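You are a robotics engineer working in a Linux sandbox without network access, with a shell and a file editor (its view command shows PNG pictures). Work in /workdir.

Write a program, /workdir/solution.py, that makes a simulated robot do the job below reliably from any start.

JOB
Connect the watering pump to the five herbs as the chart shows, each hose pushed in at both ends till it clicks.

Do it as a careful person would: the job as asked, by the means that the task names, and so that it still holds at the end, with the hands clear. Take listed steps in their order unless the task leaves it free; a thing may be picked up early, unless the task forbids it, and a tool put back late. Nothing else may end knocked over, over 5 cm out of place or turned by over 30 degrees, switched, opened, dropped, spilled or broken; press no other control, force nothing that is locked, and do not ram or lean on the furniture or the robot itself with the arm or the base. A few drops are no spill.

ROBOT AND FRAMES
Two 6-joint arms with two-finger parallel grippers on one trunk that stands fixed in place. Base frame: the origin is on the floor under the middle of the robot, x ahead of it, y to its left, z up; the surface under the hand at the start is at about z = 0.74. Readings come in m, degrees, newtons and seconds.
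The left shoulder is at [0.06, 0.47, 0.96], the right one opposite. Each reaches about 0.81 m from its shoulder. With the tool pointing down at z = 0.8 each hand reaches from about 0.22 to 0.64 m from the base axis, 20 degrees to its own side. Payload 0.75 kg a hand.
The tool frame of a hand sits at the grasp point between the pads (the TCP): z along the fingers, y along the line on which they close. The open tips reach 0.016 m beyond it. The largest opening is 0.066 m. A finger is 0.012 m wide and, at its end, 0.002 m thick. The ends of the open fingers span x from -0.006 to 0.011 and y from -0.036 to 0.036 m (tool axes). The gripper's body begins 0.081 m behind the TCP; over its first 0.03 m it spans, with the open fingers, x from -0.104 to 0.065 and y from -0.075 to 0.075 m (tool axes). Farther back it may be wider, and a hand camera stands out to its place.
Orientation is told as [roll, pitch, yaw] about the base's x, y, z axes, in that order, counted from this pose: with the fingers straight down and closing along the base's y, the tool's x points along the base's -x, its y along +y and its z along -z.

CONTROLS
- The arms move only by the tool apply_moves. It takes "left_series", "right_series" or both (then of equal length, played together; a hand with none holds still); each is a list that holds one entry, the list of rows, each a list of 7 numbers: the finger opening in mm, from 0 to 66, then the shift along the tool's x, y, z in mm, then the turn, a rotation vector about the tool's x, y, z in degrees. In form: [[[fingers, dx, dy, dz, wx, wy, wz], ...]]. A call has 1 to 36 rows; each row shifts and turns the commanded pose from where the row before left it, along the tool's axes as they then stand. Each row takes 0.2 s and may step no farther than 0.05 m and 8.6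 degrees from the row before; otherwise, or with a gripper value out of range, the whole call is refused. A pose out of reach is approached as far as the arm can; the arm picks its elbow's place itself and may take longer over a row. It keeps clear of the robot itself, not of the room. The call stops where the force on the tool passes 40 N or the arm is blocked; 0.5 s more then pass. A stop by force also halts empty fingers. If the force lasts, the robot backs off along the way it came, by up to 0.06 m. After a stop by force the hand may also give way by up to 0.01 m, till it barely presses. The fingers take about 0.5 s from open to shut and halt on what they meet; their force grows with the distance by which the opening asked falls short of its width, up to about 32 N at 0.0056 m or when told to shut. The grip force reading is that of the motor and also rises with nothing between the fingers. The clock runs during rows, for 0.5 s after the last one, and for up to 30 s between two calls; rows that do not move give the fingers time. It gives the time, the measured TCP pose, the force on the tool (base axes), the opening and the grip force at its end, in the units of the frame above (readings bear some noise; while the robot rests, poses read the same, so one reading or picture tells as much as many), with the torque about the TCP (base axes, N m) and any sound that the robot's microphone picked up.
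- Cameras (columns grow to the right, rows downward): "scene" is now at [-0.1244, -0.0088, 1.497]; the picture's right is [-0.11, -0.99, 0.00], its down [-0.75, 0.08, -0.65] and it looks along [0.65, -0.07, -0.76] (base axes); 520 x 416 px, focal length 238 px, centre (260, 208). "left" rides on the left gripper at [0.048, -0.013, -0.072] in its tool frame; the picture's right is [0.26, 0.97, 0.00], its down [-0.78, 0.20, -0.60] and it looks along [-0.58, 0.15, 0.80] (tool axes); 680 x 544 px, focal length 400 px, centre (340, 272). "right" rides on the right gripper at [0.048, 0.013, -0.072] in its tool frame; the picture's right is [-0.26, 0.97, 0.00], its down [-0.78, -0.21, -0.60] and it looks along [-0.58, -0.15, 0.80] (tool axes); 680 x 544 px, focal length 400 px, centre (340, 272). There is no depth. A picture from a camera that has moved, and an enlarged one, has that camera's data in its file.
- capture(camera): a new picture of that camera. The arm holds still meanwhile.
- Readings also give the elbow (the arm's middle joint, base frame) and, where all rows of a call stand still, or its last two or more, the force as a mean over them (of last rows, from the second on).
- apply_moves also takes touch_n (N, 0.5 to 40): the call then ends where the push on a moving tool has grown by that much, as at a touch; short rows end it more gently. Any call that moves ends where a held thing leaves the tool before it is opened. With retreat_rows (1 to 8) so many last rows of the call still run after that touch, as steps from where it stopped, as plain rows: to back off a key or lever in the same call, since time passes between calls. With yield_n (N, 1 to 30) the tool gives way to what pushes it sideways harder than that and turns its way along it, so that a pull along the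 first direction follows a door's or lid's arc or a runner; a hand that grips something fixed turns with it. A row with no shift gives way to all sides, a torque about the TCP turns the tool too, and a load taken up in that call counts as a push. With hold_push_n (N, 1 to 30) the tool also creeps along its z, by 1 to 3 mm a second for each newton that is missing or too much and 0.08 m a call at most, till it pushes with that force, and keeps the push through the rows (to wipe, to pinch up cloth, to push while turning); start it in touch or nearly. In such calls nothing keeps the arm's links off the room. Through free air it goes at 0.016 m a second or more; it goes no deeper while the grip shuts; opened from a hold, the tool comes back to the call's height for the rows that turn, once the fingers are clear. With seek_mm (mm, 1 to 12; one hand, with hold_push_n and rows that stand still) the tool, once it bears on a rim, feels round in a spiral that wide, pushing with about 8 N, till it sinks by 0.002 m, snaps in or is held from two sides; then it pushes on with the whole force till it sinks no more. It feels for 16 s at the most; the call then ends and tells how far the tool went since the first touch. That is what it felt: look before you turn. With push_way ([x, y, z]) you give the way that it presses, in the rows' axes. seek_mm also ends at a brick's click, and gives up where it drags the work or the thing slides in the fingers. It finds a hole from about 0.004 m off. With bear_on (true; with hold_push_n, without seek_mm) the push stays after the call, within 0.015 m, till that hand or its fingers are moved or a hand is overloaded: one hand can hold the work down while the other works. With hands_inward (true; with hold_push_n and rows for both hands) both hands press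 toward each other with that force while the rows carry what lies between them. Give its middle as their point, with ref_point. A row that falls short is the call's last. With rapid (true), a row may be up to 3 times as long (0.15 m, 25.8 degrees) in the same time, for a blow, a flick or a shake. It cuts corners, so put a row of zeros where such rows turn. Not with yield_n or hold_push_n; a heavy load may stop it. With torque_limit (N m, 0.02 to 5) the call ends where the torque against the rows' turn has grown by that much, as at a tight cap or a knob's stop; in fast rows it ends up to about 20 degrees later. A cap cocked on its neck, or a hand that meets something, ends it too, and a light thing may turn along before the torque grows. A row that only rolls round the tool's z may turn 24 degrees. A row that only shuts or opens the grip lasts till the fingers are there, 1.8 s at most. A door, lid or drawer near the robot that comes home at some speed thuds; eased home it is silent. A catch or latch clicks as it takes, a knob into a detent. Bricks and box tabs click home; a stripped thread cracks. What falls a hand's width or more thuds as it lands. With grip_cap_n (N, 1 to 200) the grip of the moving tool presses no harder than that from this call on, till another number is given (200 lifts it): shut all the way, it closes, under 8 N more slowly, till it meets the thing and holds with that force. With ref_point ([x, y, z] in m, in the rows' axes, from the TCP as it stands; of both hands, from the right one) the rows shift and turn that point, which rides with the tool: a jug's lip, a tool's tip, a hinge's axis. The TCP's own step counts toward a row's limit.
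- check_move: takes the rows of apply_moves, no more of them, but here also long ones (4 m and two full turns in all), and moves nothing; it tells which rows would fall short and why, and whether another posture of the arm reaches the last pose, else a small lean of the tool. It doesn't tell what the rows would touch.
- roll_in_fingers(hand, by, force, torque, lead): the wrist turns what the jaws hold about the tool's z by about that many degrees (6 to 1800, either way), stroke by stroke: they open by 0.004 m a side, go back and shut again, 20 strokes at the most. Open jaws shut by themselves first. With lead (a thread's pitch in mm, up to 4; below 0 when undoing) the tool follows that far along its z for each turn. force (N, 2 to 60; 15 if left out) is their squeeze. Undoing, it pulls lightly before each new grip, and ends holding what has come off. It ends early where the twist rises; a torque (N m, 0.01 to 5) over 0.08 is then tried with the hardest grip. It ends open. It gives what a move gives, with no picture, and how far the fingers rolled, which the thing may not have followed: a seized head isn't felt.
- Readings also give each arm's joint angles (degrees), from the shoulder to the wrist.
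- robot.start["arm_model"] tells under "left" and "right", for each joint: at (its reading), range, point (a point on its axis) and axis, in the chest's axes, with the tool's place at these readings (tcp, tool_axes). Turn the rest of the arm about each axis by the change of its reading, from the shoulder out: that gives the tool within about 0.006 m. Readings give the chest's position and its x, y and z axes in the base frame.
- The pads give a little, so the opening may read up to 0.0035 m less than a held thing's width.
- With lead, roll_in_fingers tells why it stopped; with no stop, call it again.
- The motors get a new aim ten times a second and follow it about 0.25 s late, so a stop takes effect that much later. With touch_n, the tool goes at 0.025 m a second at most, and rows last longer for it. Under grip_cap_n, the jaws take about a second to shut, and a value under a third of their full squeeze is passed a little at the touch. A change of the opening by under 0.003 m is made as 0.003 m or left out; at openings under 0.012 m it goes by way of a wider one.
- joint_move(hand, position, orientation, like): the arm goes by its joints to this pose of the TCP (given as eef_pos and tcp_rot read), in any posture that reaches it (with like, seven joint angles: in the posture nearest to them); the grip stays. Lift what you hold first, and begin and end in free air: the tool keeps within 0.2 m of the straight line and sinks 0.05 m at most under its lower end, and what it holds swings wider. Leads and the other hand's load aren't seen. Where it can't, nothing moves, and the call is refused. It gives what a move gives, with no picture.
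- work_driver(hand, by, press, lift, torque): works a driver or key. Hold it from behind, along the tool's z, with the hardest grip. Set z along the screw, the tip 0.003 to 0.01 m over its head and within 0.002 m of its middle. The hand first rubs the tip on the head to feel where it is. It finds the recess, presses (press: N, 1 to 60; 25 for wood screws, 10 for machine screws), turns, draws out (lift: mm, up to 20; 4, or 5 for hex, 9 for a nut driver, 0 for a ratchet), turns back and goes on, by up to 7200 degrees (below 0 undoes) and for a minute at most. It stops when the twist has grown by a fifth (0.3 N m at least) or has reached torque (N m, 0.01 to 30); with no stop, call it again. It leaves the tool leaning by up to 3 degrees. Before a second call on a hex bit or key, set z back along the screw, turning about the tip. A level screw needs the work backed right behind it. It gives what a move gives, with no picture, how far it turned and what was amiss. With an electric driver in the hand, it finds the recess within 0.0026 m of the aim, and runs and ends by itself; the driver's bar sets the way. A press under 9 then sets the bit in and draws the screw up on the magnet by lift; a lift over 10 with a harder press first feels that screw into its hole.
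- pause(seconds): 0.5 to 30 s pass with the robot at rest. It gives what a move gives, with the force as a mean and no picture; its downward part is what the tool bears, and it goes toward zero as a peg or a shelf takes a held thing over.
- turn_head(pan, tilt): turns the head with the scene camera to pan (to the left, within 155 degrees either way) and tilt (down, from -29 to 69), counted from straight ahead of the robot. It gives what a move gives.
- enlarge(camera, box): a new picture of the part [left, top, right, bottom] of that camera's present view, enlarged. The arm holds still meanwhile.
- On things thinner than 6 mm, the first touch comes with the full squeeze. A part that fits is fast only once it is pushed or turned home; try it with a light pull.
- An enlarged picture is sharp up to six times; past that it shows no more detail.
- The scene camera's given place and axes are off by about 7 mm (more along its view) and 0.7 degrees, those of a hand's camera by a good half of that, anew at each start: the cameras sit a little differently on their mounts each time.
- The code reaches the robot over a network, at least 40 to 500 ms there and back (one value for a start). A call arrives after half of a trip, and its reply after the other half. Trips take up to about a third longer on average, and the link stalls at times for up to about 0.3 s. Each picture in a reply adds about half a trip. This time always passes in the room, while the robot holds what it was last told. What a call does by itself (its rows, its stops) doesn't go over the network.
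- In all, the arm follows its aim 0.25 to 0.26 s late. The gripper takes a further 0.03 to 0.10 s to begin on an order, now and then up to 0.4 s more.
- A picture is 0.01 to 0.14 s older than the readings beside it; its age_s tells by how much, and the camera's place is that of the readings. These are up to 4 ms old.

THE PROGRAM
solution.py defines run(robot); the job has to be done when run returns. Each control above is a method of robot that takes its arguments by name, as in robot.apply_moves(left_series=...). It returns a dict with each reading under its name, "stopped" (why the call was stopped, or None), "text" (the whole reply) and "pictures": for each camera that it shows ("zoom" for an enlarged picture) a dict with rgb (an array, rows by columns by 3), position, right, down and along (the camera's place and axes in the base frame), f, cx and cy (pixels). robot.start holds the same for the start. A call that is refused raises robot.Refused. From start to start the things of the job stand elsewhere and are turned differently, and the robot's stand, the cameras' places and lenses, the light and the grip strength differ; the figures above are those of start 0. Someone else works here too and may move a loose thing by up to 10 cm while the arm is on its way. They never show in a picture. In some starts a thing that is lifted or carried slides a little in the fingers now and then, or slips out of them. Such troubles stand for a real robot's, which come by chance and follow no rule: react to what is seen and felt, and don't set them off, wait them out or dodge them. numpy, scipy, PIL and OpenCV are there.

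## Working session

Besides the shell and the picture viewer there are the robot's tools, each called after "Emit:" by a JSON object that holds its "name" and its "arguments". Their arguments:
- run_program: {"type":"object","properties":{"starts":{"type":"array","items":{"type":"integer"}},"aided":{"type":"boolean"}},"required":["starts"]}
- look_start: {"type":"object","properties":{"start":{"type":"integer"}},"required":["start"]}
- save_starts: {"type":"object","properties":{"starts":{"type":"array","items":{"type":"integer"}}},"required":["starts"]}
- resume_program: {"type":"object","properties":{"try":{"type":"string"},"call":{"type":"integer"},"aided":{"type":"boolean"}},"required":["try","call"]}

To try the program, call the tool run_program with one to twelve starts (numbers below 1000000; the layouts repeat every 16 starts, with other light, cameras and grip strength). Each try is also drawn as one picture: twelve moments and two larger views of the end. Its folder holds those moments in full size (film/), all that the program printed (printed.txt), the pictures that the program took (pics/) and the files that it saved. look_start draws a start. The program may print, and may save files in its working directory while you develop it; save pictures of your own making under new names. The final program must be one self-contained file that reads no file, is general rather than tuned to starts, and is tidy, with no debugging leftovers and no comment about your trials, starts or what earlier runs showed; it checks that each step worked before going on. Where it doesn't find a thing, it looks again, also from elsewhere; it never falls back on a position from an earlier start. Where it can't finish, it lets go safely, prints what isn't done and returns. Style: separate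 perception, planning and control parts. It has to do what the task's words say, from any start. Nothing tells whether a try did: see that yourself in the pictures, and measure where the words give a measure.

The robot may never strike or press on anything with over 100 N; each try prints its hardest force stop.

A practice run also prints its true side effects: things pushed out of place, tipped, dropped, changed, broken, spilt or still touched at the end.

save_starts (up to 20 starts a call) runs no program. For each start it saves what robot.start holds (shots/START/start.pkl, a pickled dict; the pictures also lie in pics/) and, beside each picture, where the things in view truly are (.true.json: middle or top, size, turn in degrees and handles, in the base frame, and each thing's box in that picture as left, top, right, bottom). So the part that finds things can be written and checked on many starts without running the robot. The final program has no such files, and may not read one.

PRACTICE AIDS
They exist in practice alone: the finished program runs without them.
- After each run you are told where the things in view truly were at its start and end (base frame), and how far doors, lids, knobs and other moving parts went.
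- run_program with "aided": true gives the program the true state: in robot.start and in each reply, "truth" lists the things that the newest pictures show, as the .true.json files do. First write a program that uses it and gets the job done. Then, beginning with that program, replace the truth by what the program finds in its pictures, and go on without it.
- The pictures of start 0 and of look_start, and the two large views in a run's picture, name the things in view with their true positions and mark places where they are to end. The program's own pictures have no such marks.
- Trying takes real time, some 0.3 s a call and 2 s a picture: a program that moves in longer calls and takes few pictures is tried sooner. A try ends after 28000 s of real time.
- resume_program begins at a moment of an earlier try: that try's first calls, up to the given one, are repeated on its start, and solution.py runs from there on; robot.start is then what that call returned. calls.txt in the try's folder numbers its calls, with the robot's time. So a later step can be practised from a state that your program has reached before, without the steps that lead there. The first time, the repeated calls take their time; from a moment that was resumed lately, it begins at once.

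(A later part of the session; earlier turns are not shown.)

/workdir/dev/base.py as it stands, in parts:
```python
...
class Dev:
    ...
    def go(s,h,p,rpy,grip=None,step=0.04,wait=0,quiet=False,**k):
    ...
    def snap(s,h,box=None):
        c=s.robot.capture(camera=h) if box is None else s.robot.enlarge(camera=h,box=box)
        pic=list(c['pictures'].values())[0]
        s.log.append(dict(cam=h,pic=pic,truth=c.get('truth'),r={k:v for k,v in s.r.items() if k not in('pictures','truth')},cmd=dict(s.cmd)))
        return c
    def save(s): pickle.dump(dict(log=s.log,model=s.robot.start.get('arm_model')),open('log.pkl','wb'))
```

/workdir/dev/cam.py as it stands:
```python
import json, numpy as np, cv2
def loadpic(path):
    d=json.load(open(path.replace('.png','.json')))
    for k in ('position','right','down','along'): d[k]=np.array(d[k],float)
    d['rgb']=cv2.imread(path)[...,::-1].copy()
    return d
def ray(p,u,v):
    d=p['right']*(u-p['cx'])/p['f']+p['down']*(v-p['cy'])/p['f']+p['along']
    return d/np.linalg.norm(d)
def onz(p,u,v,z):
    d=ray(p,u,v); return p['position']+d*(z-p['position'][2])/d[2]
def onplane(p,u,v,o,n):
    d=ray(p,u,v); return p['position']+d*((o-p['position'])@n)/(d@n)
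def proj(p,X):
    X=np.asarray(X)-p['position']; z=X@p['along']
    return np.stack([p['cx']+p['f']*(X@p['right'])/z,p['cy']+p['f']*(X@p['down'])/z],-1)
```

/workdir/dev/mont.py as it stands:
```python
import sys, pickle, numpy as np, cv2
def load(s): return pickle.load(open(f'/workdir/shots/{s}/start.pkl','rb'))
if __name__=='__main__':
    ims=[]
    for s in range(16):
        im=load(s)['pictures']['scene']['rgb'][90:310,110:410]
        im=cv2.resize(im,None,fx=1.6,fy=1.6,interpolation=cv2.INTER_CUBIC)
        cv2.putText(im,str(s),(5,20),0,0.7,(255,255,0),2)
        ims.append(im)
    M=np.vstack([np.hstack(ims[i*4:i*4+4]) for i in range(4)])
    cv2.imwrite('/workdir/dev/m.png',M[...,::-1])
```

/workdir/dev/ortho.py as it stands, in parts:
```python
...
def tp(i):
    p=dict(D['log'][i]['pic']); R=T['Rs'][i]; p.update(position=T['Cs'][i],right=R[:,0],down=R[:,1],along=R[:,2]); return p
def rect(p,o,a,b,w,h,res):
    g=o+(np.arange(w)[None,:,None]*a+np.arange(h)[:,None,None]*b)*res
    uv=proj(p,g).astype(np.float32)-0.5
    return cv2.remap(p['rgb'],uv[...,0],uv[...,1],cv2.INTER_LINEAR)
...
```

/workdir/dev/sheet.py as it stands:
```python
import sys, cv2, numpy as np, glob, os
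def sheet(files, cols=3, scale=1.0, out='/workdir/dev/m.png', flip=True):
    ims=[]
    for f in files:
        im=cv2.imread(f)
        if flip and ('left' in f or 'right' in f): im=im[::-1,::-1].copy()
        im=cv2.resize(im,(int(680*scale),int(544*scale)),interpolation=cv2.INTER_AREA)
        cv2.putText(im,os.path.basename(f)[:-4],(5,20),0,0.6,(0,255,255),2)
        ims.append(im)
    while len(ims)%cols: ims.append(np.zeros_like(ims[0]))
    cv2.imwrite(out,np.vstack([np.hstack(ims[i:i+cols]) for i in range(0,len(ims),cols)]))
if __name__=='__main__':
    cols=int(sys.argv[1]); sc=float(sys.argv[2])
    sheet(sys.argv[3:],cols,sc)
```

View /workdir/dev/m.png

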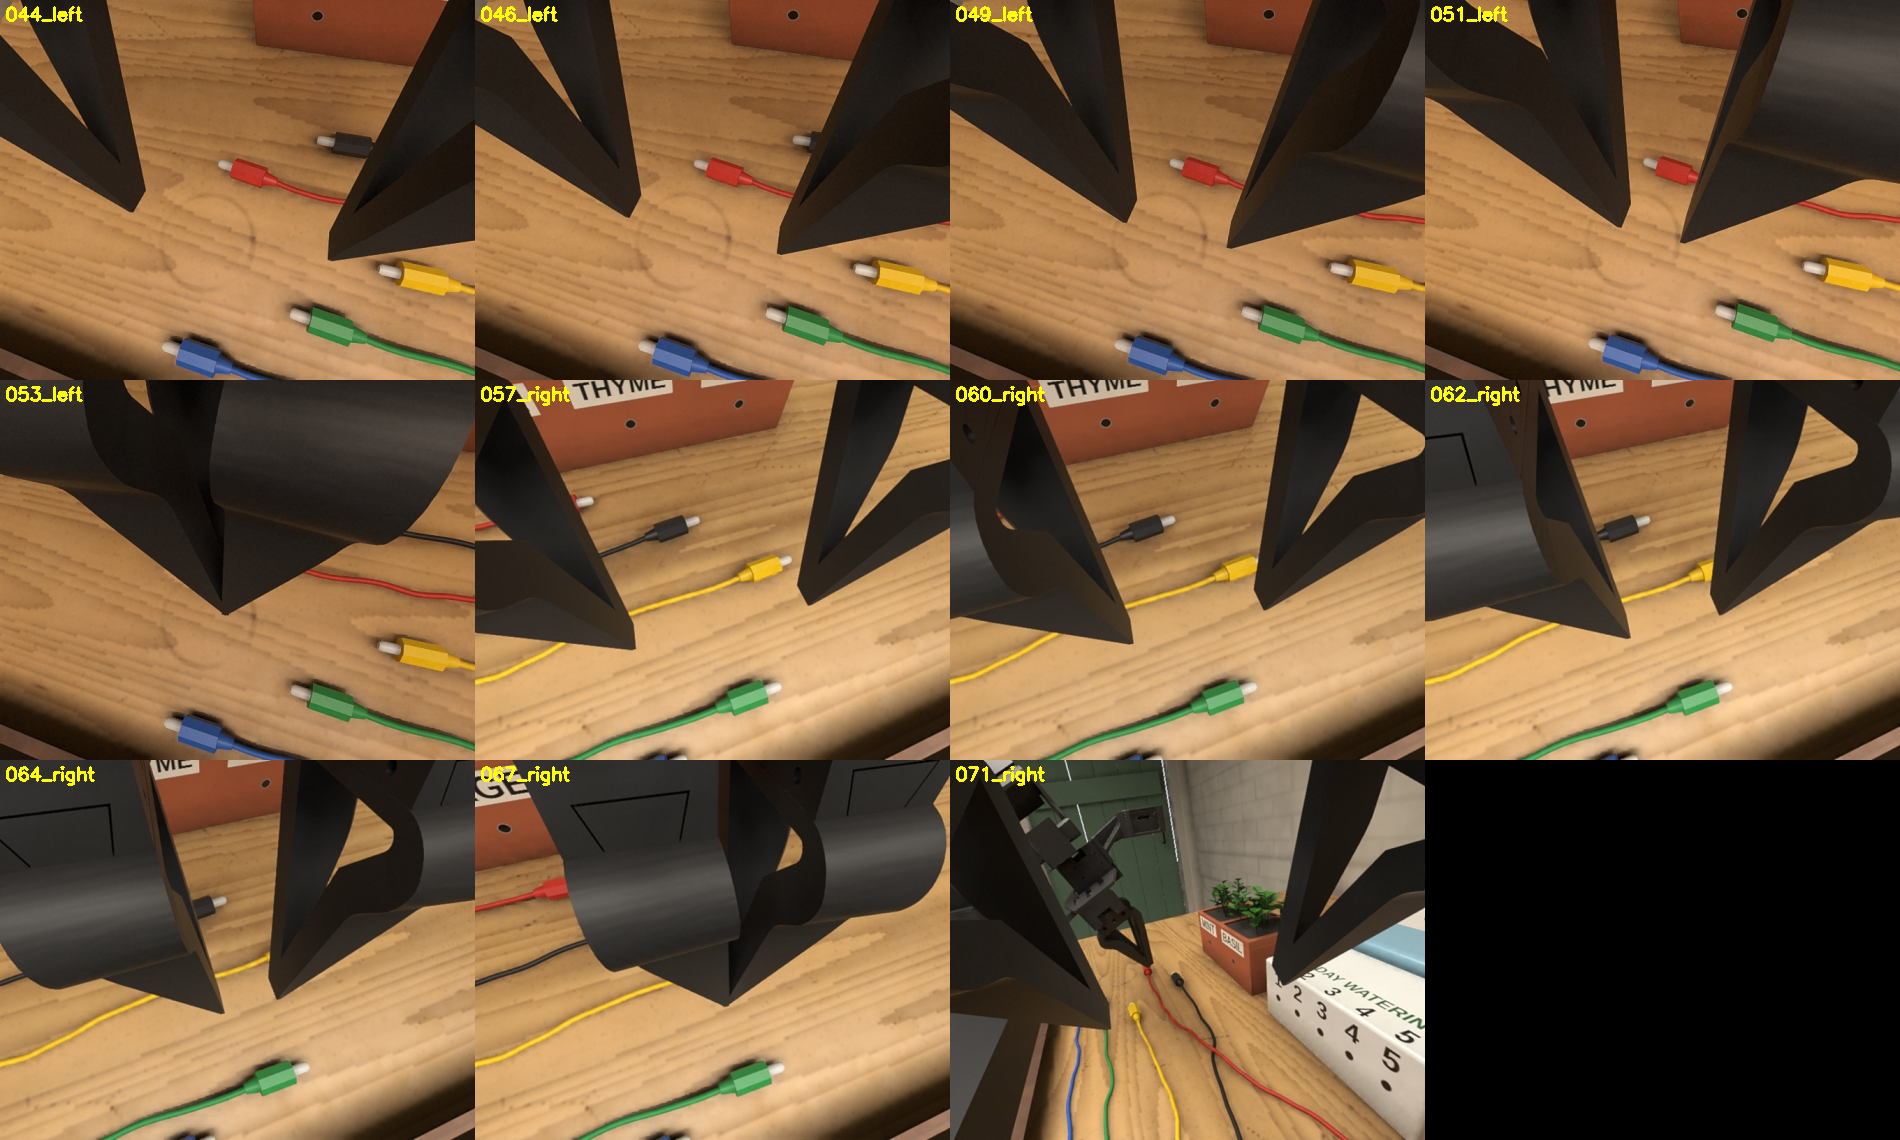

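```bash
cd /workdir; python3 - <<'E'
import sys,pickle; sys.path.insert(0,'dev')
from ortho import *
from mont import load
ims=[]
# plug profile from above
for i,c in ((17,(.351,.32)),(18,(.305,.189)),(20,(.259,.24)),(71,(.333,-.368))):
    p=tp(i); ims.append(rect(p,np.array([c[0]+.02,c[1]+.04,.748]),np.array([0,-1,0]),np.array([-1,0,0]),800,400,.0001))
M=np.vstack([np.hstack(ims[:2]),np.hstack(ims[2:])])
for x in range(0,1600,100): cv2.line(M,(x,0),(x,12),(0,0,0))
cv2.imwrite('dev/m.png',M[...,::-1])
# platform edge as seen by head cameras: where does it cut the table plane
for s in (0,5,12):
    p=load(s)['pictures']['scene']; g=p['rgb'].astype(int)
    out=[]
    for u in (200,260,320):
        col=g[:,u]; warm=(col[:,0]-col[:,2]>50); v=np.where(warm[:330])[0].max()
        out.append((onz(p,u,v+1,.74)[0].round(3),onz(p,u,v+1,.86)[0].round(3)))
    print(s,out)
p=load(1)['pictures']['scene']
im=cv2.resize(p['rgb'][170:320,110:300],None,fx=4,fy=4,interpolation=cv2.INTER_CUBIC); cv2.imwrite('dev/m2.png',im[...,::-1])
for u,v in ((262,268),(262,288),(175,291),(175,304)): print(u,v,[onplane(p,u,v,np.array([0,y,0]),np.array([0,1,0])) for y in (-.6,-.65)])
E
```

```text
0 [(np.float64(0.234), np.float64(0.177)), (np.float64(0.235), np.float64(0.178)), (np.float64(0.239), np.float64(0.181))]
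5 [(np.float64(0.206), np.float64(0.151)), (np.float64(0.206), np.float64(0.151)), (np.float64(0.213), np.float64(0.158))]
12 [(np.float64(0.23), np.float64(0.171)), (np.float64(0.228), np.float64(0.17)), (np.float64(0.23), np.float64(0.172))]
262 268 [array([ 0.1862, -0.6   ,  0.8348]), array([ 0.1642, -0.65  ,  0.8652])]
262 288 [array([ 0.1864, -0.6   ,  0.7283]), array([ 0.1643, -0.65  ,  0.7611])]
175 291 [array([-0.2279, -0.6   ,  0.8127]), array([-0.2402, -0.65  ,  0.8436])]
175 304 [array([-0.2318, -0.6   ,  0.7474]), array([-0.244 , -0.65  ,  0.7798])]
```

View /workdir/dev/m.png

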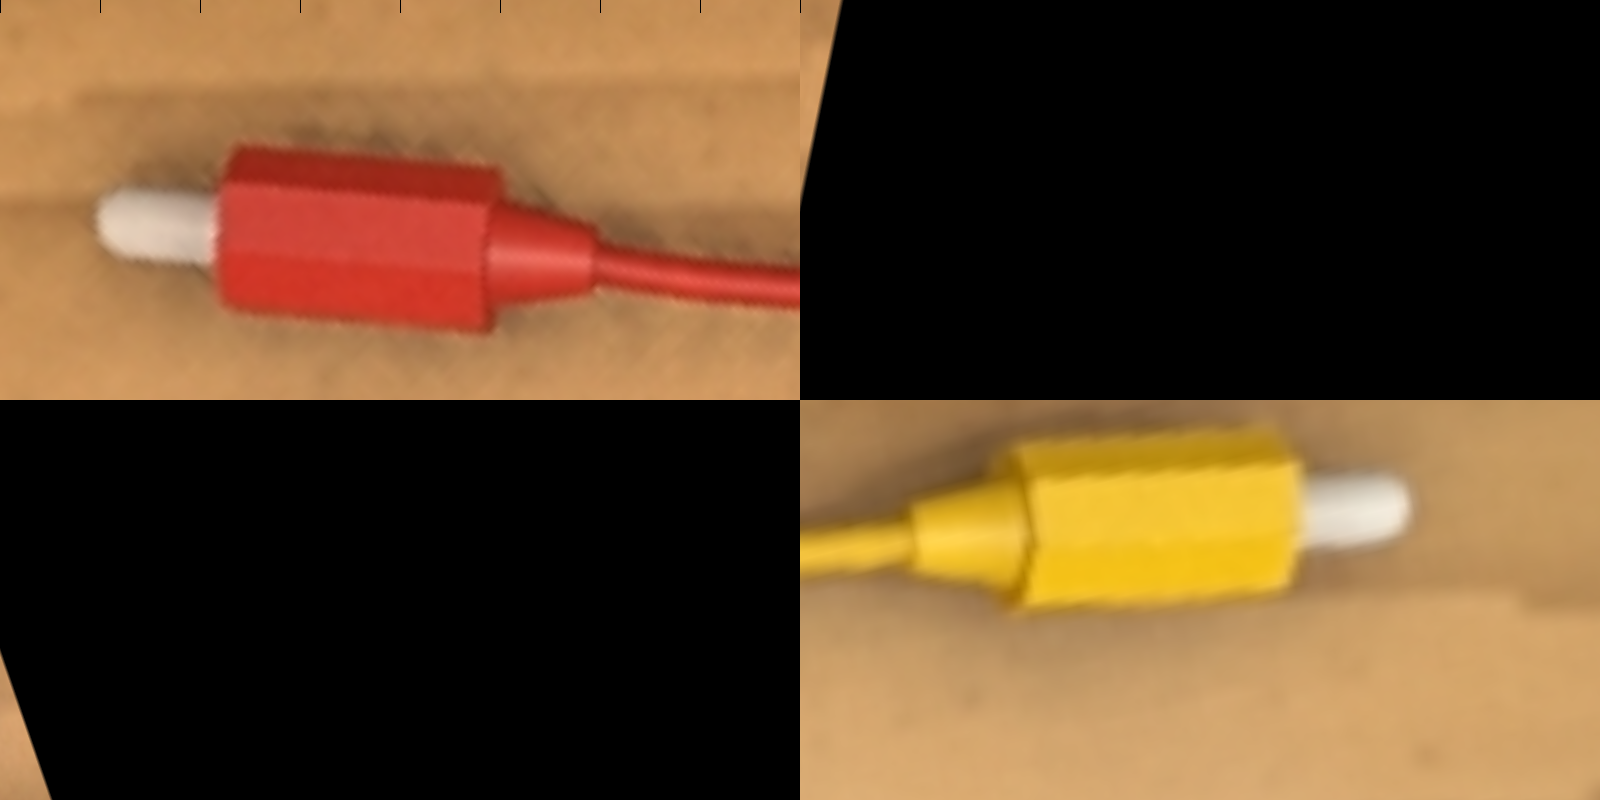

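```bash
cd /workdir; cat dev/base.py > solution.py; cat >> solution.py <<'E'
POSES=[((0.30,0.10,0.98),(0,0,-15)),((0.28,0.05,0.90),(-10,-20,10)),((0.28,0.22,0.90),(15,-20,-20)),((0.30,0.25,0.90),(0,-10,90)),
((0.30,0.15,0.95),(0,10,50)),((0.36,0.12,0.98),(0,30,0)),((0.36,0.38,0.98),(0,30,0)),((0.30,0.36,0.98),(0,0,0))]
def run(robot):
    d=Dev(robot)
    d.go('right',[0.3,-0.42,1.02],[0,0,0],quiet=True)
    for h,sg in (('left',1),('right',-1)):
        for p,r in POSES:
            d.go(h,np.array(p)*[1,sg,1],np.array(r)*[sg,1,sg],quiet=True); d.snap(h)
        d.go(h,[0.3,0.42*sg,1.02],[0,0,0],quiet=True)
    d.save()
E
```

```text
(no output)
```

Emit:
{"name": "run_program", "arguments": {"starts": [13,15,2], "aided": true}}

```text
start 13: the program ran to its end; ended at 41 s after 35 calls; force stops 0; side effects: none; picture: runs/006_start13/film.png
truly, at the start (base frame, m): red hose middle [0.327, -0.022, 0.743]; red plug middle [0.28, 0.252, 0.748], turned 38.0 degrees; red plug middle [0.371, -0.298, 0.748], turned 44.0 degrees; blue plug middle [0.197, 0.09, 0.748], turned 16.0 degrees; yellow hose middle [0.292, -0.219, 0.744]; yellow plug middle [0.223, 0.039, 0.748], turned -48.0 degrees; yellow plug middle [0.288, -0.495, 0.748], turned 42.0 degrees; black hose middle [0.404, -0.161, 0.743]; black plug middle [0.428, 0.116, 0.748], turned 14.0 degrees; black plug middle [0.379, -0.439, 0.748], turned 11.0 degrees; green hose middle [0.301, -0.064, 0.744]; green plug middle [0.391, 0.196, 0.748], turned 140.0 degrees; green plug middle [0.269, -0.331, 0.748], turned 34.0 degrees
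truly, at the end (base frame, m): red hose middle [0.327, -0.022, 0.743]; red plug middle [0.28, 0.252, 0.748], turned 38.0 degrees; red plug middle [0.371, -0.298, 0.748], turned 44.0 degrees; yellow hose middle [0.292, -0.219, 0.744]; yellow plug middle [0.223, 0.039, 0.748], turned -48.0 degrees; yellow plug middle [0.288, -0.495, 0.748], turned 42.0 degrees; black hose middle [0.404, -0.161, 0.743]; black plug middle [0.428, 0.116, 0.748], turned 14.0 degrees; black plug middle [0.379, -0.439, 0.748], turned 11.0 degrees; green hose middle [0.301, -0.064, 0.744]; green plug middle [0.391, 0.196, 0.748], turned 140.0 degrees; green plug middle [0.269, -0.331, 0.748], turned 34.0 degrees

start 15: the program ran to its end; ended at 36 s after 35 calls; force stops 0; side effects: none; picture: runs/006_start15/film.png
truly, at the start (base frame, m): red hose middle [0.446, 0.029, 0.743]; red plug middle [0.455, 0.307, 0.748], turned 37.0 degrees; red plug middle [0.452, -0.25, 0.748], turned 58.0 degrees; blue hose middle [0.282, 0.055, 0.743]; blue plug middle [0.337, 0.328, 0.748], turned 2.0 degrees; yellow hose middle [0.373, -0.065, 0.743]; yellow plug middle [0.322, 0.205, 0.751], turned 169.0 degrees; yellow plug middle [0.436, -0.33, 0.748], turned 7.0 degrees; black hose middle [0.396, -0.098, 0.744]; black plug middle [0.417, 0.179, 0.748], turned 111.0 degrees; black plug middle [0.375, -0.375, 0.748], turned -2.0 degrees; green hose middle [0.222, -0.062, 0.743]; green plug middle [0.199, 0.216, 0.748], turned 22.0 degrees
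truly, at the end (base frame, m): red hose middle [0.446, 0.029, 0.743]; red plug middle [0.455, 0.307, 0.748], turned 37.0 degrees; blue hose middle [0.282, 0.055, 0.743]; blue plug middle [0.337, 0.328, 0.748], turned 2.0 degrees; yellow hose middle [0.373, -0.065, 0.743]; yellow plug middle [0.322, 0.205, 0.751], turned 169.0 degrees; yellow plug middle [0.436, -0.33, 0.748], turned 7.0 degrees; black hose middle [0.396, -0.098, 0.744]; black plug middle [0.417, 0.179, 0.748], turned 111.0 degrees; black plug middle [0.375, -0.375, 0.748], turned -2.0 degrees

start 2: the program ran to its end; ended at 50 s after 35 calls; force stops 0; side effects: none; picture: runs/006_start2/film.png
truly, at the start (base frame, m): red hose middle [0.382, 0.092, 0.744]; red plug middle [0.337, 0.359, 0.748], turned 6.0 degrees; red plug middle [0.427, -0.17, 0.748], turned -3.0 degrees; yellow hose middle [0.307, -0.085, 0.743]; yellow plug middle [0.318, 0.193, 0.748], turned 7.0 degrees; yellow plug middle [0.296, -0.364, 0.748], turned 17.0 degrees; black hose middle [0.363, 0.015, 0.743]; black plug middle [0.393, 0.291, 0.748], turned 4.0 degrees; black plug middle [0.333, -0.262, 0.748], turned 7.0 degrees; green hose middle [0.238, -0.042, 0.743]; green plug middle [0.247, 0.236, 0.748], turned 22.0 degrees; green plug middle [0.23, -0.321, 0.748], turned 22.0 degrees
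truly, at the end (base frame, m): red hose middle [0.382, 0.092, 0.744]; red plug middle [0.337, 0.359, 0.748], turned 6.0 degrees; red plug middle [0.427, -0.17, 0.748], turned -3.0 degrees; yellow hose middle [0.307, -0.085, 0.743]; yellow plug middle [0.318, 0.193, 0.748], turned 7.0 degrees; yellow plug middle [0.296, -0.364, 0.748], turned 17.0 degrees; black hose middle [0.363, 0.015, 0.743]; black plug middle [0.393, 0.291, 0.748], turned 4.0 degrees; black plug middle [0.333, -0.262, 0.748], turned 7.0 degrees; green hose middle [0.238, -0.042, 0.743]; green plug middle [0.247, 0.236, 0.748], turned 22.0 degrees; green plug middle [0.23, -0.321, 0.748], turned 22.0 degrees
```

```bash
cd /workdir; d=$(ls -d runs/*start13|tail -1); python3 dev/sheet.py 4 0.7 $(ls $d/pics/*.png | grep -v 000_)
```

```text
(no output)
```

View /workdir/dev/m.png

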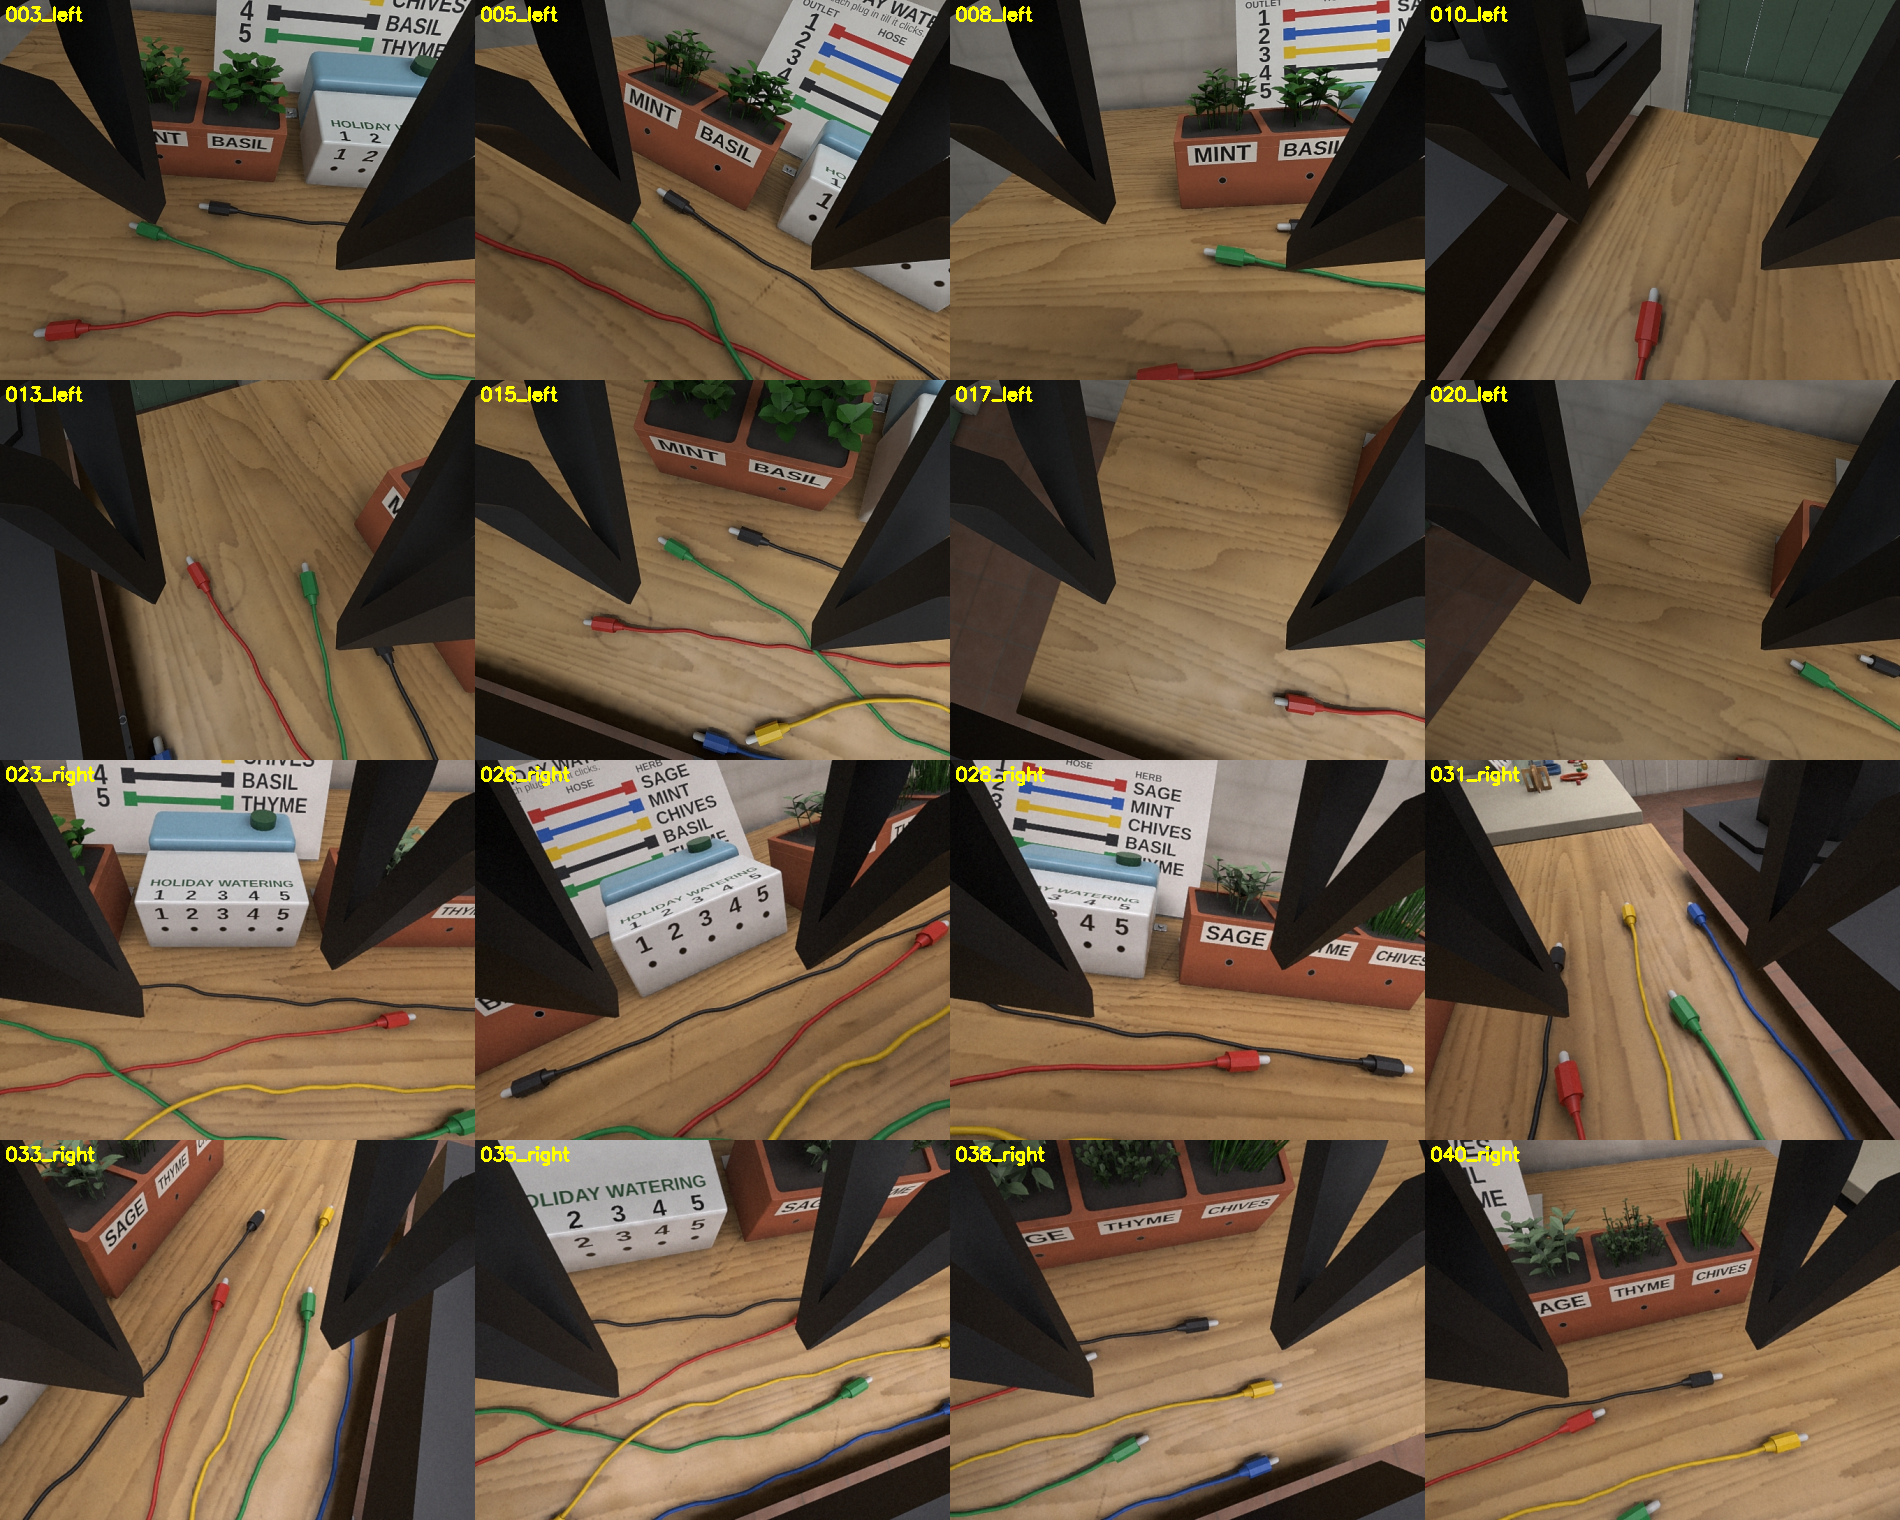

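Emit:
{"name": "run_program", "arguments": {"starts": [0,1,3,4,5,6,7,8,9,10,11,12], "aided": true}}

```text
start 0: the program ran to its end; ended at 49 s after 35 calls; force stops 0; side effects: none; picture: runs/007_start0/film.png
truly, at the start (base frame, m): red hose middle [0.392, 0.049, 0.744]; red plug middle [0.351, 0.32, 0.748], turned 5.0 degrees; red plug middle [0.438, -0.221, 0.748], turned 19.0 degrees; blue hose middle [0.219, 0.039, 0.743]; blue plug middle [0.215, 0.318, 0.748], turned 16.0 degrees; blue plug middle [0.224, -0.239, 0.748], turned 34.0 degrees; yellow hose middle [0.319, -0.089, 0.743]; yellow plug middle [0.305, 0.189, 0.748], turned 18.0 degrees; yellow plug middle [0.333, -0.368, 0.748], turned 26.0 degrees; black hose middle [0.38, -0.028, 0.743]; black plug middle [0.392, 0.248, 0.748], turned 27.0 degrees; black plug middle [0.391, -0.304, 0.748], turned 19.0 degrees; green hose middle [0.252, -0.039, 0.743]; green plug middle [0.259, 0.24, 0.748], turned 17.0 degrees; green plug middle [0.245, -0.317, 0.748], turned 15.0 degrees
truly, at the end (base frame, m): red hose middle [0.392, 0.049, 0.744]; red plug middle [0.351, 0.32, 0.748], turned 5.0 degrees; red plug middle [0.438, -0.221, 0.748], turned 19.0 degrees; blue hose middle [0.219, 0.039, 0.743]; blue plug middle [0.224, -0.239, 0.748], turned 34.0 degrees; yellow hose middle [0.319, -0.089, 0.743]; yellow plug middle [0.305, 0.189, 0.748], turned 18.0 degrees; yellow plug middle [0.333, -0.368, 0.748], turned 26.0 degrees; black hose middle [0.38, -0.028, 0.743]; black plug middle [0.392, 0.248, 0.748], turned 27.0 degrees; black plug middle [0.391, -0.304, 0.748], turned 19.0 degrees; green hose middle [0.252, -0.039, 0.743]; green plug middle [0.259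, 0.24, 0.748], turned 17.0 degrees; green plug middle [0.245, -0.317, 0.748], turned 15.0 degrees

start 1: the program ran to its end; ended at 36 s after 35 calls; force stops 0; side effects: none; picture: runs/007_start1/film.png
truly, at the start (base frame, m): red hose middle [0.396, -0.034, 0.744]; red plug middle [0.394, 0.244, 0.748], turned -88.0 degrees; red plug middle [0.398, -0.313, 0.748], turned 37.0 degrees; blue hose middle [0.281, -0.124, 0.745]; blue plug middle [0.395, 0.116, 0.753], turned 72.0 degrees; blue plug middle [0.251, -0.396, 0.748], turned 38.0 degrees; yellow hose middle [0.385, 0.077, 0.743]; yellow plug middle [0.418, 0.353, 0.748], turned 18.0 degrees; yellow plug middle [0.352, -0.2, 0.748], turned 15.0 degrees; black hose middle [0.458, -0.017, 0.743]; black plug middle [0.455, 0.262, 0.748], turned 19.0 degrees; black plug middle [0.462, -0.295, 0.748], turned 17.0 degrees; green hose middle [0.285, 0.072, 0.743]; green plug middle [0.262, 0.349, 0.748], turned 47.0 degrees; green plug middle [0.307, -0.206, 0.748], turned 38.0 degrees
truly, at the end (base frame, m): red hose middle [0.396, -0.034, 0.744]; red plug middle [0.394, 0.244, 0.748], turned -88.0 degrees; red plug middle [0.398, -0.313, 0.748], turned 37.0 degrees; blue hose middle [0.281, -0.124, 0.745]; blue plug middle [0.395, 0.116, 0.753], turned 72.0 degrees; blue plug middle [0.251, -0.396, 0.748], turned 38.0 degrees; yellow hose middle [0.385, 0.077, 0.743]; yellow plug middle [0.418, 0.353, 0.748], turned 18.0 degrees; yellow plug middle [0.352, -0.2, 0.748], turned 15.0 degrees; black hose middle [0.458, -0.017, 0.743]; black plug middle [0.455, 0.262, 0.748], turned 19.0 degrees; green hose middle [0.285, 0.072, 0.743]; green plug middle [0.262, 0.349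, 0.748], turned 47.0 degrees; green plug middle [0.307, -0.206, 0.748], turned 38.0 degrees

start 3: the program ran to its end; ended at 37 s after 35 calls; force stops 0; side effects: none; picture: runs/007_start3/film.png
truly, at the start (base frame, m): red hose middle [0.345, -0.092, 0.743]; red plug middle [0.342, 0.187, 0.748], turned 29.0 degrees; red plug middle [0.347, -0.37, 0.748], turned 32.0 degrees; yellow hose middle [0.273, 0.039, 0.743]; yellow plug middle [0.231, 0.314, 0.748], turned 23.0 degrees; yellow plug middle [0.308, -0.237, 0.748], turned 18.0 degrees; black hose middle [0.44, -0.02, 0.743]; black plug middle [0.451, 0.258, 0.748], turned 16.0 degrees; black plug middle [0.428, -0.299, 0.748], turned 14.0 degrees; green hose middle [0.314, 0.046, 0.746]; green plug middle [0.288, 0.317, 0.748], turned 16.0 degrees; green plug middle [0.25, -0.219, 0.748], turned 158.0 degrees
truly, at the end (base frame, m): red hose middle [0.345, -0.092, 0.743]; red plug middle [0.342, 0.187, 0.748], turned 29.0 degrees; red plug middle [0.347, -0.37, 0.748], turned 32.0 degrees; yellow hose middle [0.273, 0.039, 0.743]; yellow plug middle [0.231, 0.314, 0.748], turned 23.0 degrees; yellow plug middle [0.308, -0.237, 0.748], turned 18.0 degrees; black hose middle [0.44, -0.02, 0.743]; black plug middle [0.451, 0.258, 0.748], turned 16.0 degrees; black plug middle [0.428, -0.299, 0.748], turned 14.0 degrees; green hose middle [0.314, 0.046, 0.746]; green plug middle [0.288, 0.317, 0.748], turned 16.0 degrees; green plug middle [0.25, -0.219, 0.748], turned 158.0 degrees

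start 4: the program ran to its end; ended at 47 s after 35 calls; force stops 0; side effects: none; picture: runs/007_start4/film.png
truly, at the start (base frame, m): red hose middle [0.446, -0.052, 0.743]; red plug middle [0.438, 0.227, 0.748], turned 22.0 degrees; red plug middle [0.453, -0.33, 0.748], turned 31.0 degrees; blue hose middle [0.231, -0.071, 0.743]; blue plug middle [0.224, 0.208, 0.748], turned 22.0 degrees; blue plug middle [0.239, -0.349, 0.748], turned 42.0 degrees; yellow hose middle [0.373, 0.178, 0.745]; yellow plug middle [0.437, 0.449, 0.748], turned -22.0 degrees; yellow plug middle [0.316, -0.094, 0.748], turned 166.0 degrees; black hose middle [0.387, 0.131, 0.746]; black plug middle [0.36, 0.407, 0.748], turned -2.0 degrees; black plug middle [0.422, -0.145, 0.748], turned -175.0 degrees; green hose middle [0.238, 0.097, 0.743]; green plug middle [0.221, 0.375, 0.748], turned 21.0 degrees; green plug middle [0.253, -0.181, 0.748], turned 21.0 degrees
truly, at the end (base frame, m): red hose middle [0.446, -0.052, 0.743]; red plug middle [0.438, 0.227, 0.748], turned 22.0 degrees; red plug middle [0.453, -0.33, 0.748], turned 31.0 degrees; blue hose middle [0.231, -0.071, 0.743]; blue plug middle [0.224, 0.208, 0.748], turned 22.0 degrees; blue plug middle [0.239, -0.349, 0.748], turned 42.0 degrees; yellow hose middle [0.373, 0.178, 0.745]; yellow plug middle [0.437, 0.449, 0.748], turned -22.0 degrees; yellow plug middle [0.316, -0.094, 0.748], turned 166.0 degrees; black hose middle [0.387, 0.131, 0.746]; black plug middle [0.36, 0.407, 0.748], turned -2.0 degrees; black plug middle [0.422, -0.145, 0.748], turned -175.0 degrees; green hose middle [0.238, 0.097, 0.743]; green plug middle [0.221, 0.375, 0.748], turned 21.0 degrees; green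 plug middle [0.253, -0.181, 0.748], turned 21.0 degrees

start 5: the program ran to its end; ended at 37 s after 35 calls; force stops 0; side effects: none; picture: runs/007_start5/film.png
truly, at the start (base frame, m): red hose middle [0.388, -0.085, 0.743]; red plug middle [0.413, 0.192, 0.748], turned 15.0 degrees; red plug middle [0.362, -0.363, 0.748], turned 24.0 degrees; blue hose middle [0.276, -0.038, 0.743]; blue plug middle [0.266, 0.24, 0.748], turned 11.0 degrees; blue plug middle [0.285, -0.317, 0.748], turned 37.0 degrees; yellow hose middle [0.319, 0.075, 0.744]; yellow plug middle [0.284, 0.344, 0.748], turned -1.0 degrees; yellow plug middle [0.368, -0.19, 0.748], turned -10.0 degrees; black hose middle [0.44, -0.003, 0.743]; black plug middle [0.495, 0.27, 0.748], turned 7.0 degrees; black plug middle [0.385, -0.276, 0.748], turned 5.0 degrees; green hose middle [0.326, 0.079, 0.743]; green plug middle [0.332, 0.357, 0.748], turned 15.0 degrees; green plug middle [0.32, -0.199, 0.748], turned 19.0 degrees
truly, at the end (base frame, m): red hose middle [0.388, -0.085, 0.743]; red plug middle [0.413, 0.192, 0.748], turned 15.0 degrees; red plug middle [0.362, -0.363, 0.748], turned 24.0 degrees; blue hose middle [0.276, -0.038, 0.743]; blue plug middle [0.266, 0.24, 0.748], turned 11.0 degrees; blue plug middle [0.285, -0.317, 0.748], turned 37.0 degrees; yellow hose middle [0.319, 0.075, 0.744]; yellow plug middle [0.284, 0.344, 0.748], turned -1.0 degrees; yellow plug middle [0.368, -0.19, 0.748], turned -10.0 degrees; black hose middle [0.44, -0.003, 0.743]; black plug middle [0.495, 0.27, 0.748], turned 7.0 degrees; black plug middle [0.385, -0.276, 0.748], turned 5.0 degrees; green hose middle [0.326, 0.079, 0.743]; green plug middle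 [0.332, 0.357, 0.748], turned 15.0 degrees; green plug middle [0.32, -0.199, 0.748], turned 19.0 degrees

start 6: the program ran to its end; ended at 39 s after 35 calls; force stops 0; side effects: none; picture: runs/007_start6/film.png
truly, at the start (base frame, m): red hose middle [0.411, 0.095, 0.744]; red plug middle [0.436, 0.371, 0.748], turned 11.0 degrees; red plug middle [0.344, -0.173, 0.748], turned 180.0 degrees; blue hose middle [0.288, -0.042, 0.743]; blue plug middle [0.267, 0.235, 0.748], turned 40.0 degrees; blue plug middle [0.291, -0.32, 0.748], turned 35.0 degrees; yellow hose middle [0.316, 0.187, 0.744]; yellow plug middle [0.273, 0.462, 0.748], turned 16.0 degrees; yellow plug middle [0.352, -0.088, 0.748], turned 16.0 degrees; black hose middle [0.393, 0.025, 0.743]; black plug middle [0.4, 0.301, 0.748], turned 11.0 degrees; black plug middle [0.402, -0.25, 0.748], turned 10.0 degrees; green hose middle [0.326, 0.148, 0.744]; green plug middle [0.379, 0.421, 0.748], turned 4.0 degrees; green plug middle [0.265, -0.123, 0.748], turned -60.0 degrees
truly, at the end (base frame, m): red hose middle [0.411, 0.095, 0.744]; red plug middle [0.436, 0.371, 0.748], turned 11.0 degrees; red plug middle [0.344, -0.173, 0.748], turned 180.0 degrees; blue hose middle [0.288, -0.042, 0.743]; blue plug middle [0.267, 0.235, 0.748], turned 40.0 degrees; blue plug middle [0.291, -0.32, 0.748], turned 35.0 degrees; yellow hose middle [0.316, 0.187, 0.744]; yellow plug middle [0.273, 0.462, 0.748], turned 16.0 degrees; yellow plug middle [0.352, -0.088, 0.748], turned 16.0 degrees; black hose middle [0.393, 0.025, 0.743]; black plug middle [0.4, 0.301, 0.748], turned 11.0 degrees; black plug middle [0.402, -0.25, 0.748], turned 10.0 degrees; green hose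 middle [0.326, 0.148, 0.744]; green plug middle [0.379, 0.421, 0.748], turned 4.0 degrees; green plug middle [0.265, -0.123, 0.748], turned -60.0 degrees

start 7: the program ran to its end; ended at 45 s after 35 calls; force stops 0; side effects: none; picture: runs/007_start7/film.png
truly, at the start (base frame, m): red hose middle [0.34, -0.061, 0.743]; red plug middle [0.289, 0.213, 0.748], turned 31.0 degrees; red plug middle [0.385, -0.336, 0.748], turned -80.0 degrees; yellow hose middle [0.27, -0.121, 0.743]; yellow plug middle [0.234, 0.154, 0.748], turned 29.0 degrees; yellow plug middle [0.336, -0.39, 0.748], turned 44.0 degrees; black hose middle [0.39, -0.148, 0.743]; black plug middle [0.428, 0.128, 0.748], turned 17.0 degrees; black plug middle [0.352, -0.424, 0.748], turned 9.0 degrees; green hose middle [0.295, -0.1, 0.746]; green plug middle [0.353, 0.172, 0.748], turned -6.0 degrees; green plug middle [0.237, -0.372, 0.748], turned 176.0 degrees
truly, at the end (base frame, m): red hose middle [0.34, -0.061, 0.743]; red plug middle [0.289, 0.213, 0.748], turned 31.0 degrees; red plug middle [0.385, -0.336, 0.748], turned -80.0 degrees; yellow hose middle [0.27, -0.121, 0.743]; yellow plug middle [0.234, 0.154, 0.748], turned 29.0 degrees; yellow plug middle [0.336, -0.39, 0.748], turned 44.0 degrees; black hose middle [0.39, -0.148, 0.743]; black plug middle [0.428, 0.128, 0.748], turned 17.0 degrees; black plug middle [0.352, -0.424, 0.748], turned 9.0 degrees; green hose middle [0.295, -0.1, 0.746]; green plug middle [0.353, 0.172, 0.748], turned -6.0 degrees; green plug middle [0.237, -0.372, 0.748], turned 176.0 degrees

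start 8: the program ran to its end; ended at 41 s after 35 calls; force stops 0; side effects: none; picture: runs/007_start8/film.png
truly, at the start (base frame, m): red hose middle [0.397, -0.017, 0.743]; red plug middle [0.435, 0.259, 0.748], turned 13.0 degrees; red plug middle [0.358, -0.292, 0.748], turned 19.0 degrees; blue hose middle [0.276, -0.127, 0.743]; blue plug middle [0.222, 0.146, 0.748], turned 31.0 degrees; blue plug middle [0.33, -0.4, 0.748], turned 49.0 degrees; yellow hose middle [0.378, 0.074, 0.743]; yellow plug middle [0.435, 0.346, 0.748], turned 4.0 degrees; yellow plug middle [0.32, -0.199, 0.748], turned 10.0 degrees; black hose middle [0.432, -0.123, 0.743]; black plug middle [0.465, 0.154, 0.748], turned 12.0 degrees; black plug middle [0.4, -0.4, 0.748], turned 10.0 degrees; green hose middle [0.323, 0.022, 0.744]; green plug middle [0.384, 0.294, 0.748], turned 5.0 degrees; green plug middle [0.262, -0.249, 0.748], turned -102.0 degrees
truly, at the end (base frame, m): red hose middle [0.397, -0.017, 0.743]; red plug middle [0.435, 0.259, 0.748], turned 13.0 degrees; red plug middle [0.358, -0.292, 0.748], turned 19.0 degrees; blue hose middle [0.276, -0.127, 0.743]; blue plug middle [0.222, 0.146, 0.748], turned 31.0 degrees; blue plug middle [0.33, -0.4, 0.748], turned 49.0 degrees; yellow hose middle [0.378, 0.074, 0.743]; yellow plug middle [0.435, 0.346, 0.748], turned 4.0 degrees; yellow plug middle [0.32, -0.199, 0.748], turned 10.0 degrees; black hose middle [0.432, -0.123, 0.743]; black plug middle [0.465, 0.154, 0.748], turned 12.0 degrees; black plug middle [0.4, -0.4, 0.748], turned 10.0 degrees; green hose middle [0.323, 0.022, 0.744]; green plug middle [0.384, 0.294, 0.748], turned 5.0 degrees; green plug middle [0.262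, -0.249, 0.748], turned -102.0 degrees

start 9: the program ran to its end; ended at 42 s after 35 calls; force stops 0; side effects: none; picture: runs/007_start9/film.png
truly, at the start (base frame, m): red hose middle [0.363, 0.055, 0.743]; red plug middle [0.383, 0.327, 0.748], turned 56.0 degrees; red plug middle [0.341, -0.22, 0.748], turned 28.0 degrees; blue hose middle [0.246, -0.125, 0.743]; blue plug middle [0.269, -0.402, 0.748], turned 38.0 degrees; yellow hose middle [0.401, -0.154, 0.743]; yellow plug middle [0.446, 0.116, 0.748], turned 42.0 degrees; yellow plug middle [0.363, -0.426, 0.748], turned 0.0 degrees; black hose middle [0.388, 0.054, 0.745]; black plug middle [0.323, 0.324, 0.748], turned 150.0 degrees; black plug middle [0.445, -0.218, 0.748], turned -8.0 degrees; green hose middle [0.319, -0.016, 0.743]; green plug middle [0.364, 0.259, 0.748], turned -100.0 degrees; green plug middle [0.274, -0.291, 0.748], turned 12.0 degrees
truly, at the end (base frame, m): red hose middle [0.363, 0.055, 0.743]; red plug middle [0.383, 0.327, 0.748], turned 56.0 degrees; red plug middle [0.341, -0.22, 0.748], turned 28.0 degrees; blue hose middle [0.246, -0.125, 0.743]; blue plug middle [0.269, -0.402, 0.748], turned 38.0 degrees; yellow hose middle [0.401, -0.154, 0.743]; yellow plug middle [0.446, 0.116, 0.748], turned 42.0 degrees; yellow plug middle [0.363, -0.426, 0.748], turned 0.0 degrees; black hose middle [0.388, 0.054, 0.745]; black plug middle [0.323, 0.324, 0.748], turned 150.0 degrees; black plug middle [0.445, -0.218, 0.748], turned -8.0 degrees; green hose middle [0.319, -0.016, 0.743]; green plug middle [0.364, 0.259, 0.748], turned -100.0 degrees; green plug middle [0.274, -0.291, 0.748], turned 12.0 degrees

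start 10: the program ran to its end; ended at 39 s after 35 calls; force stops 0; side effects: none; picture: runs/007_start10/film.png
truly, at the start (base frame, m): red hose middle [0.396, 0.093, 0.743]; red plug middle [0.342, 0.363, 0.748], turned 28.0 degrees; red plug middle [0.455, -0.175, 0.748], turned 14.0 degrees; blue hose middle [0.313, -0.111, 0.743]; blue plug middle [0.277, 0.162, 0.748], turned 48.0 degrees; blue plug middle [0.311, -0.389, 0.748], turned 39.0 degrees; yellow hose middle [0.406, -0.154, 0.744]; yellow plug middle [0.461, 0.117, 0.748], turned -11.0 degrees; yellow plug middle [0.36, -0.427, 0.748], turned 52.0 degrees; black hose middle [0.35, 0.017, 0.743]; black plug middle [0.31, 0.293, 0.748], turned 43.0 degrees; black plug middle [0.397, -0.257, 0.748], turned -74.0 degrees; green hose middle [0.256, -0.047, 0.743]; green plug middle [0.253, 0.231, 0.748], turned 19.0 degrees; green plug middle [0.259, -0.326, 0.748], turned 17.0 degrees
truly, at the end (base frame, m): red hose middle [0.396, 0.093, 0.743]; red plug middle [0.342, 0.363, 0.748], turned 28.0 degrees; red plug middle [0.455, -0.175, 0.748], turned 14.0 degrees; blue hose middle [0.313, -0.111, 0.743]; blue plug middle [0.277, 0.162, 0.748], turned 48.0 degrees; blue plug middle [0.311, -0.389, 0.748], turned 39.0 degrees; yellow hose middle [0.406, -0.154, 0.744]; yellow plug middle [0.461, 0.117, 0.748], turned -11.0 degrees; yellow plug middle [0.36, -0.427, 0.748], turned 52.0 degrees; black hose middle [0.35, 0.017, 0.743]; black plug middle [0.31, 0.293, 0.748], turned 43.0 degrees; black plug middle [0.397, -0.257, 0.748], turned -74.0 degrees; green hose middle [0.256, -0.047, 0.743]; green plug middle [0.253, 0.231, 0.748], turned 19.0 degrees; green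 plug middle [0.259, -0.326, 0.748], turned 17.0 degrees

start 11: the program ran to its end; ended at 44 s after 35 calls; force stops 0; side effects: none; picture: runs/007_start11/film.png
truly, at the start (base frame, m): red hose middle [0.384, -0.062, 0.743]; red plug middle [0.432, 0.212, 0.748], turned 13.0 degrees; red plug middle [0.345, -0.337, 0.748], turned 26.0 degrees; blue hose middle [0.33, 0.1, 0.743]; blue plug middle [0.322, 0.379, 0.748], turned 15.0 degrees; blue plug middle [0.332, -0.178, 0.748], turned 43.0 degrees; yellow hose middle [0.312, -0.071, 0.744]; yellow plug middle [0.358, 0.202, 0.748], turned -109.0 degrees; yellow plug middle [0.291, -0.349, 0.748], turned 32.0 degrees; black hose middle [0.37, 0.098, 0.744]; black plug middle [0.369, 0.376, 0.748], turned 33.0 degrees; black plug middle [0.386, -0.179, 0.748], turned -79.0 degrees; green hose middle [0.269, 0.037, 0.743]; green plug middle [0.282, -0.241, 0.748], turned 19.0 degrees
truly, at the end (base frame, m): red hose middle [0.384, -0.062, 0.743]; red plug middle [0.345, -0.337, 0.748], turned 26.0 degrees; blue hose middle [0.33, 0.1, 0.743]; blue plug middle [0.322, 0.379, 0.748], turned 15.0 degrees; blue plug middle [0.332, -0.178, 0.748], turned 43.0 degrees; yellow hose middle [0.312, -0.071, 0.744]; yellow plug middle [0.358, 0.202, 0.748], turned -109.0 degrees; yellow plug middle [0.291, -0.349, 0.748], turned 32.0 degrees; black hose middle [0.37, 0.098, 0.744]; black plug middle [0.369, 0.376, 0.748], turned 33.0 degrees; black plug middle [0.386, -0.179, 0.748], turned -79.0 degrees; green hose middle [0.269, 0.037, 0.743]

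start 12: the program ran to its end; ended at 37 s after 35 calls; force stops 0; side effects: none; picture: runs/007_start12/film.png
truly, at the start (base frame, m): red hose middle [0.452, -0.023, 0.743]; red plug middle [0.449, 0.256, 0.748], turned 18.0 degrees; red plug middle [0.453, -0.301, 0.748], turned 33.0 degrees; blue hose middle [0.245, -0.17, 0.743]; blue plug middle [0.237, 0.109, 0.748], turned 17.0 degrees; blue plug middle [0.254, -0.448, 0.748], turned 35.0 degrees; yellow hose middle [0.266, 0.052, 0.743]; yellow plug middle [0.217, 0.327, 0.748], turned 26.0 degrees; yellow plug middle [0.314, -0.222, 0.748], turned 33.0 degrees; black hose middle [0.364, 0.018, 0.744]; black plug middle [0.319, 0.293, 0.748], turned 22.0 degrees; black plug middle [0.416, -0.255, 0.748], turned -80.0 degrees; green hose middle [0.397, -0.151, 0.744]; green plug middle [0.427, 0.114, 0.748], turned -31.0 degrees; green plug middle [0.319, -0.414, 0.748], turned 19.0 degrees
truly, at the end (base frame, m): red hose middle [0.452, -0.023, 0.743]; red plug middle [0.449, 0.256, 0.748], turned 18.0 degrees; red plug middle [0.453, -0.301, 0.748], turned 33.0 degrees; blue hose middle [0.245, -0.17, 0.743]; blue plug middle [0.237, 0.109, 0.748], turned 17.0 degrees; blue plug middle [0.254, -0.448, 0.748], turned 35.0 degrees; yellow hose middle [0.266, 0.052, 0.743]; yellow plug middle [0.314, -0.222, 0.748], turned 33.0 degrees; black hose middle [0.364, 0.018, 0.744]; black plug middle [0.319, 0.293, 0.748], turned 22.0 degrees; black plug middle [0.416, -0.255, 0.748], turned -80.0 degrees; green hose middle [0.397, -0.151, 0.744]; green plug middle [0.427, 0.114, 0.748], turned -31.0 degrees; green plug middle [0.319, -0.414, 0.748], turned 19.0 degrees
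```

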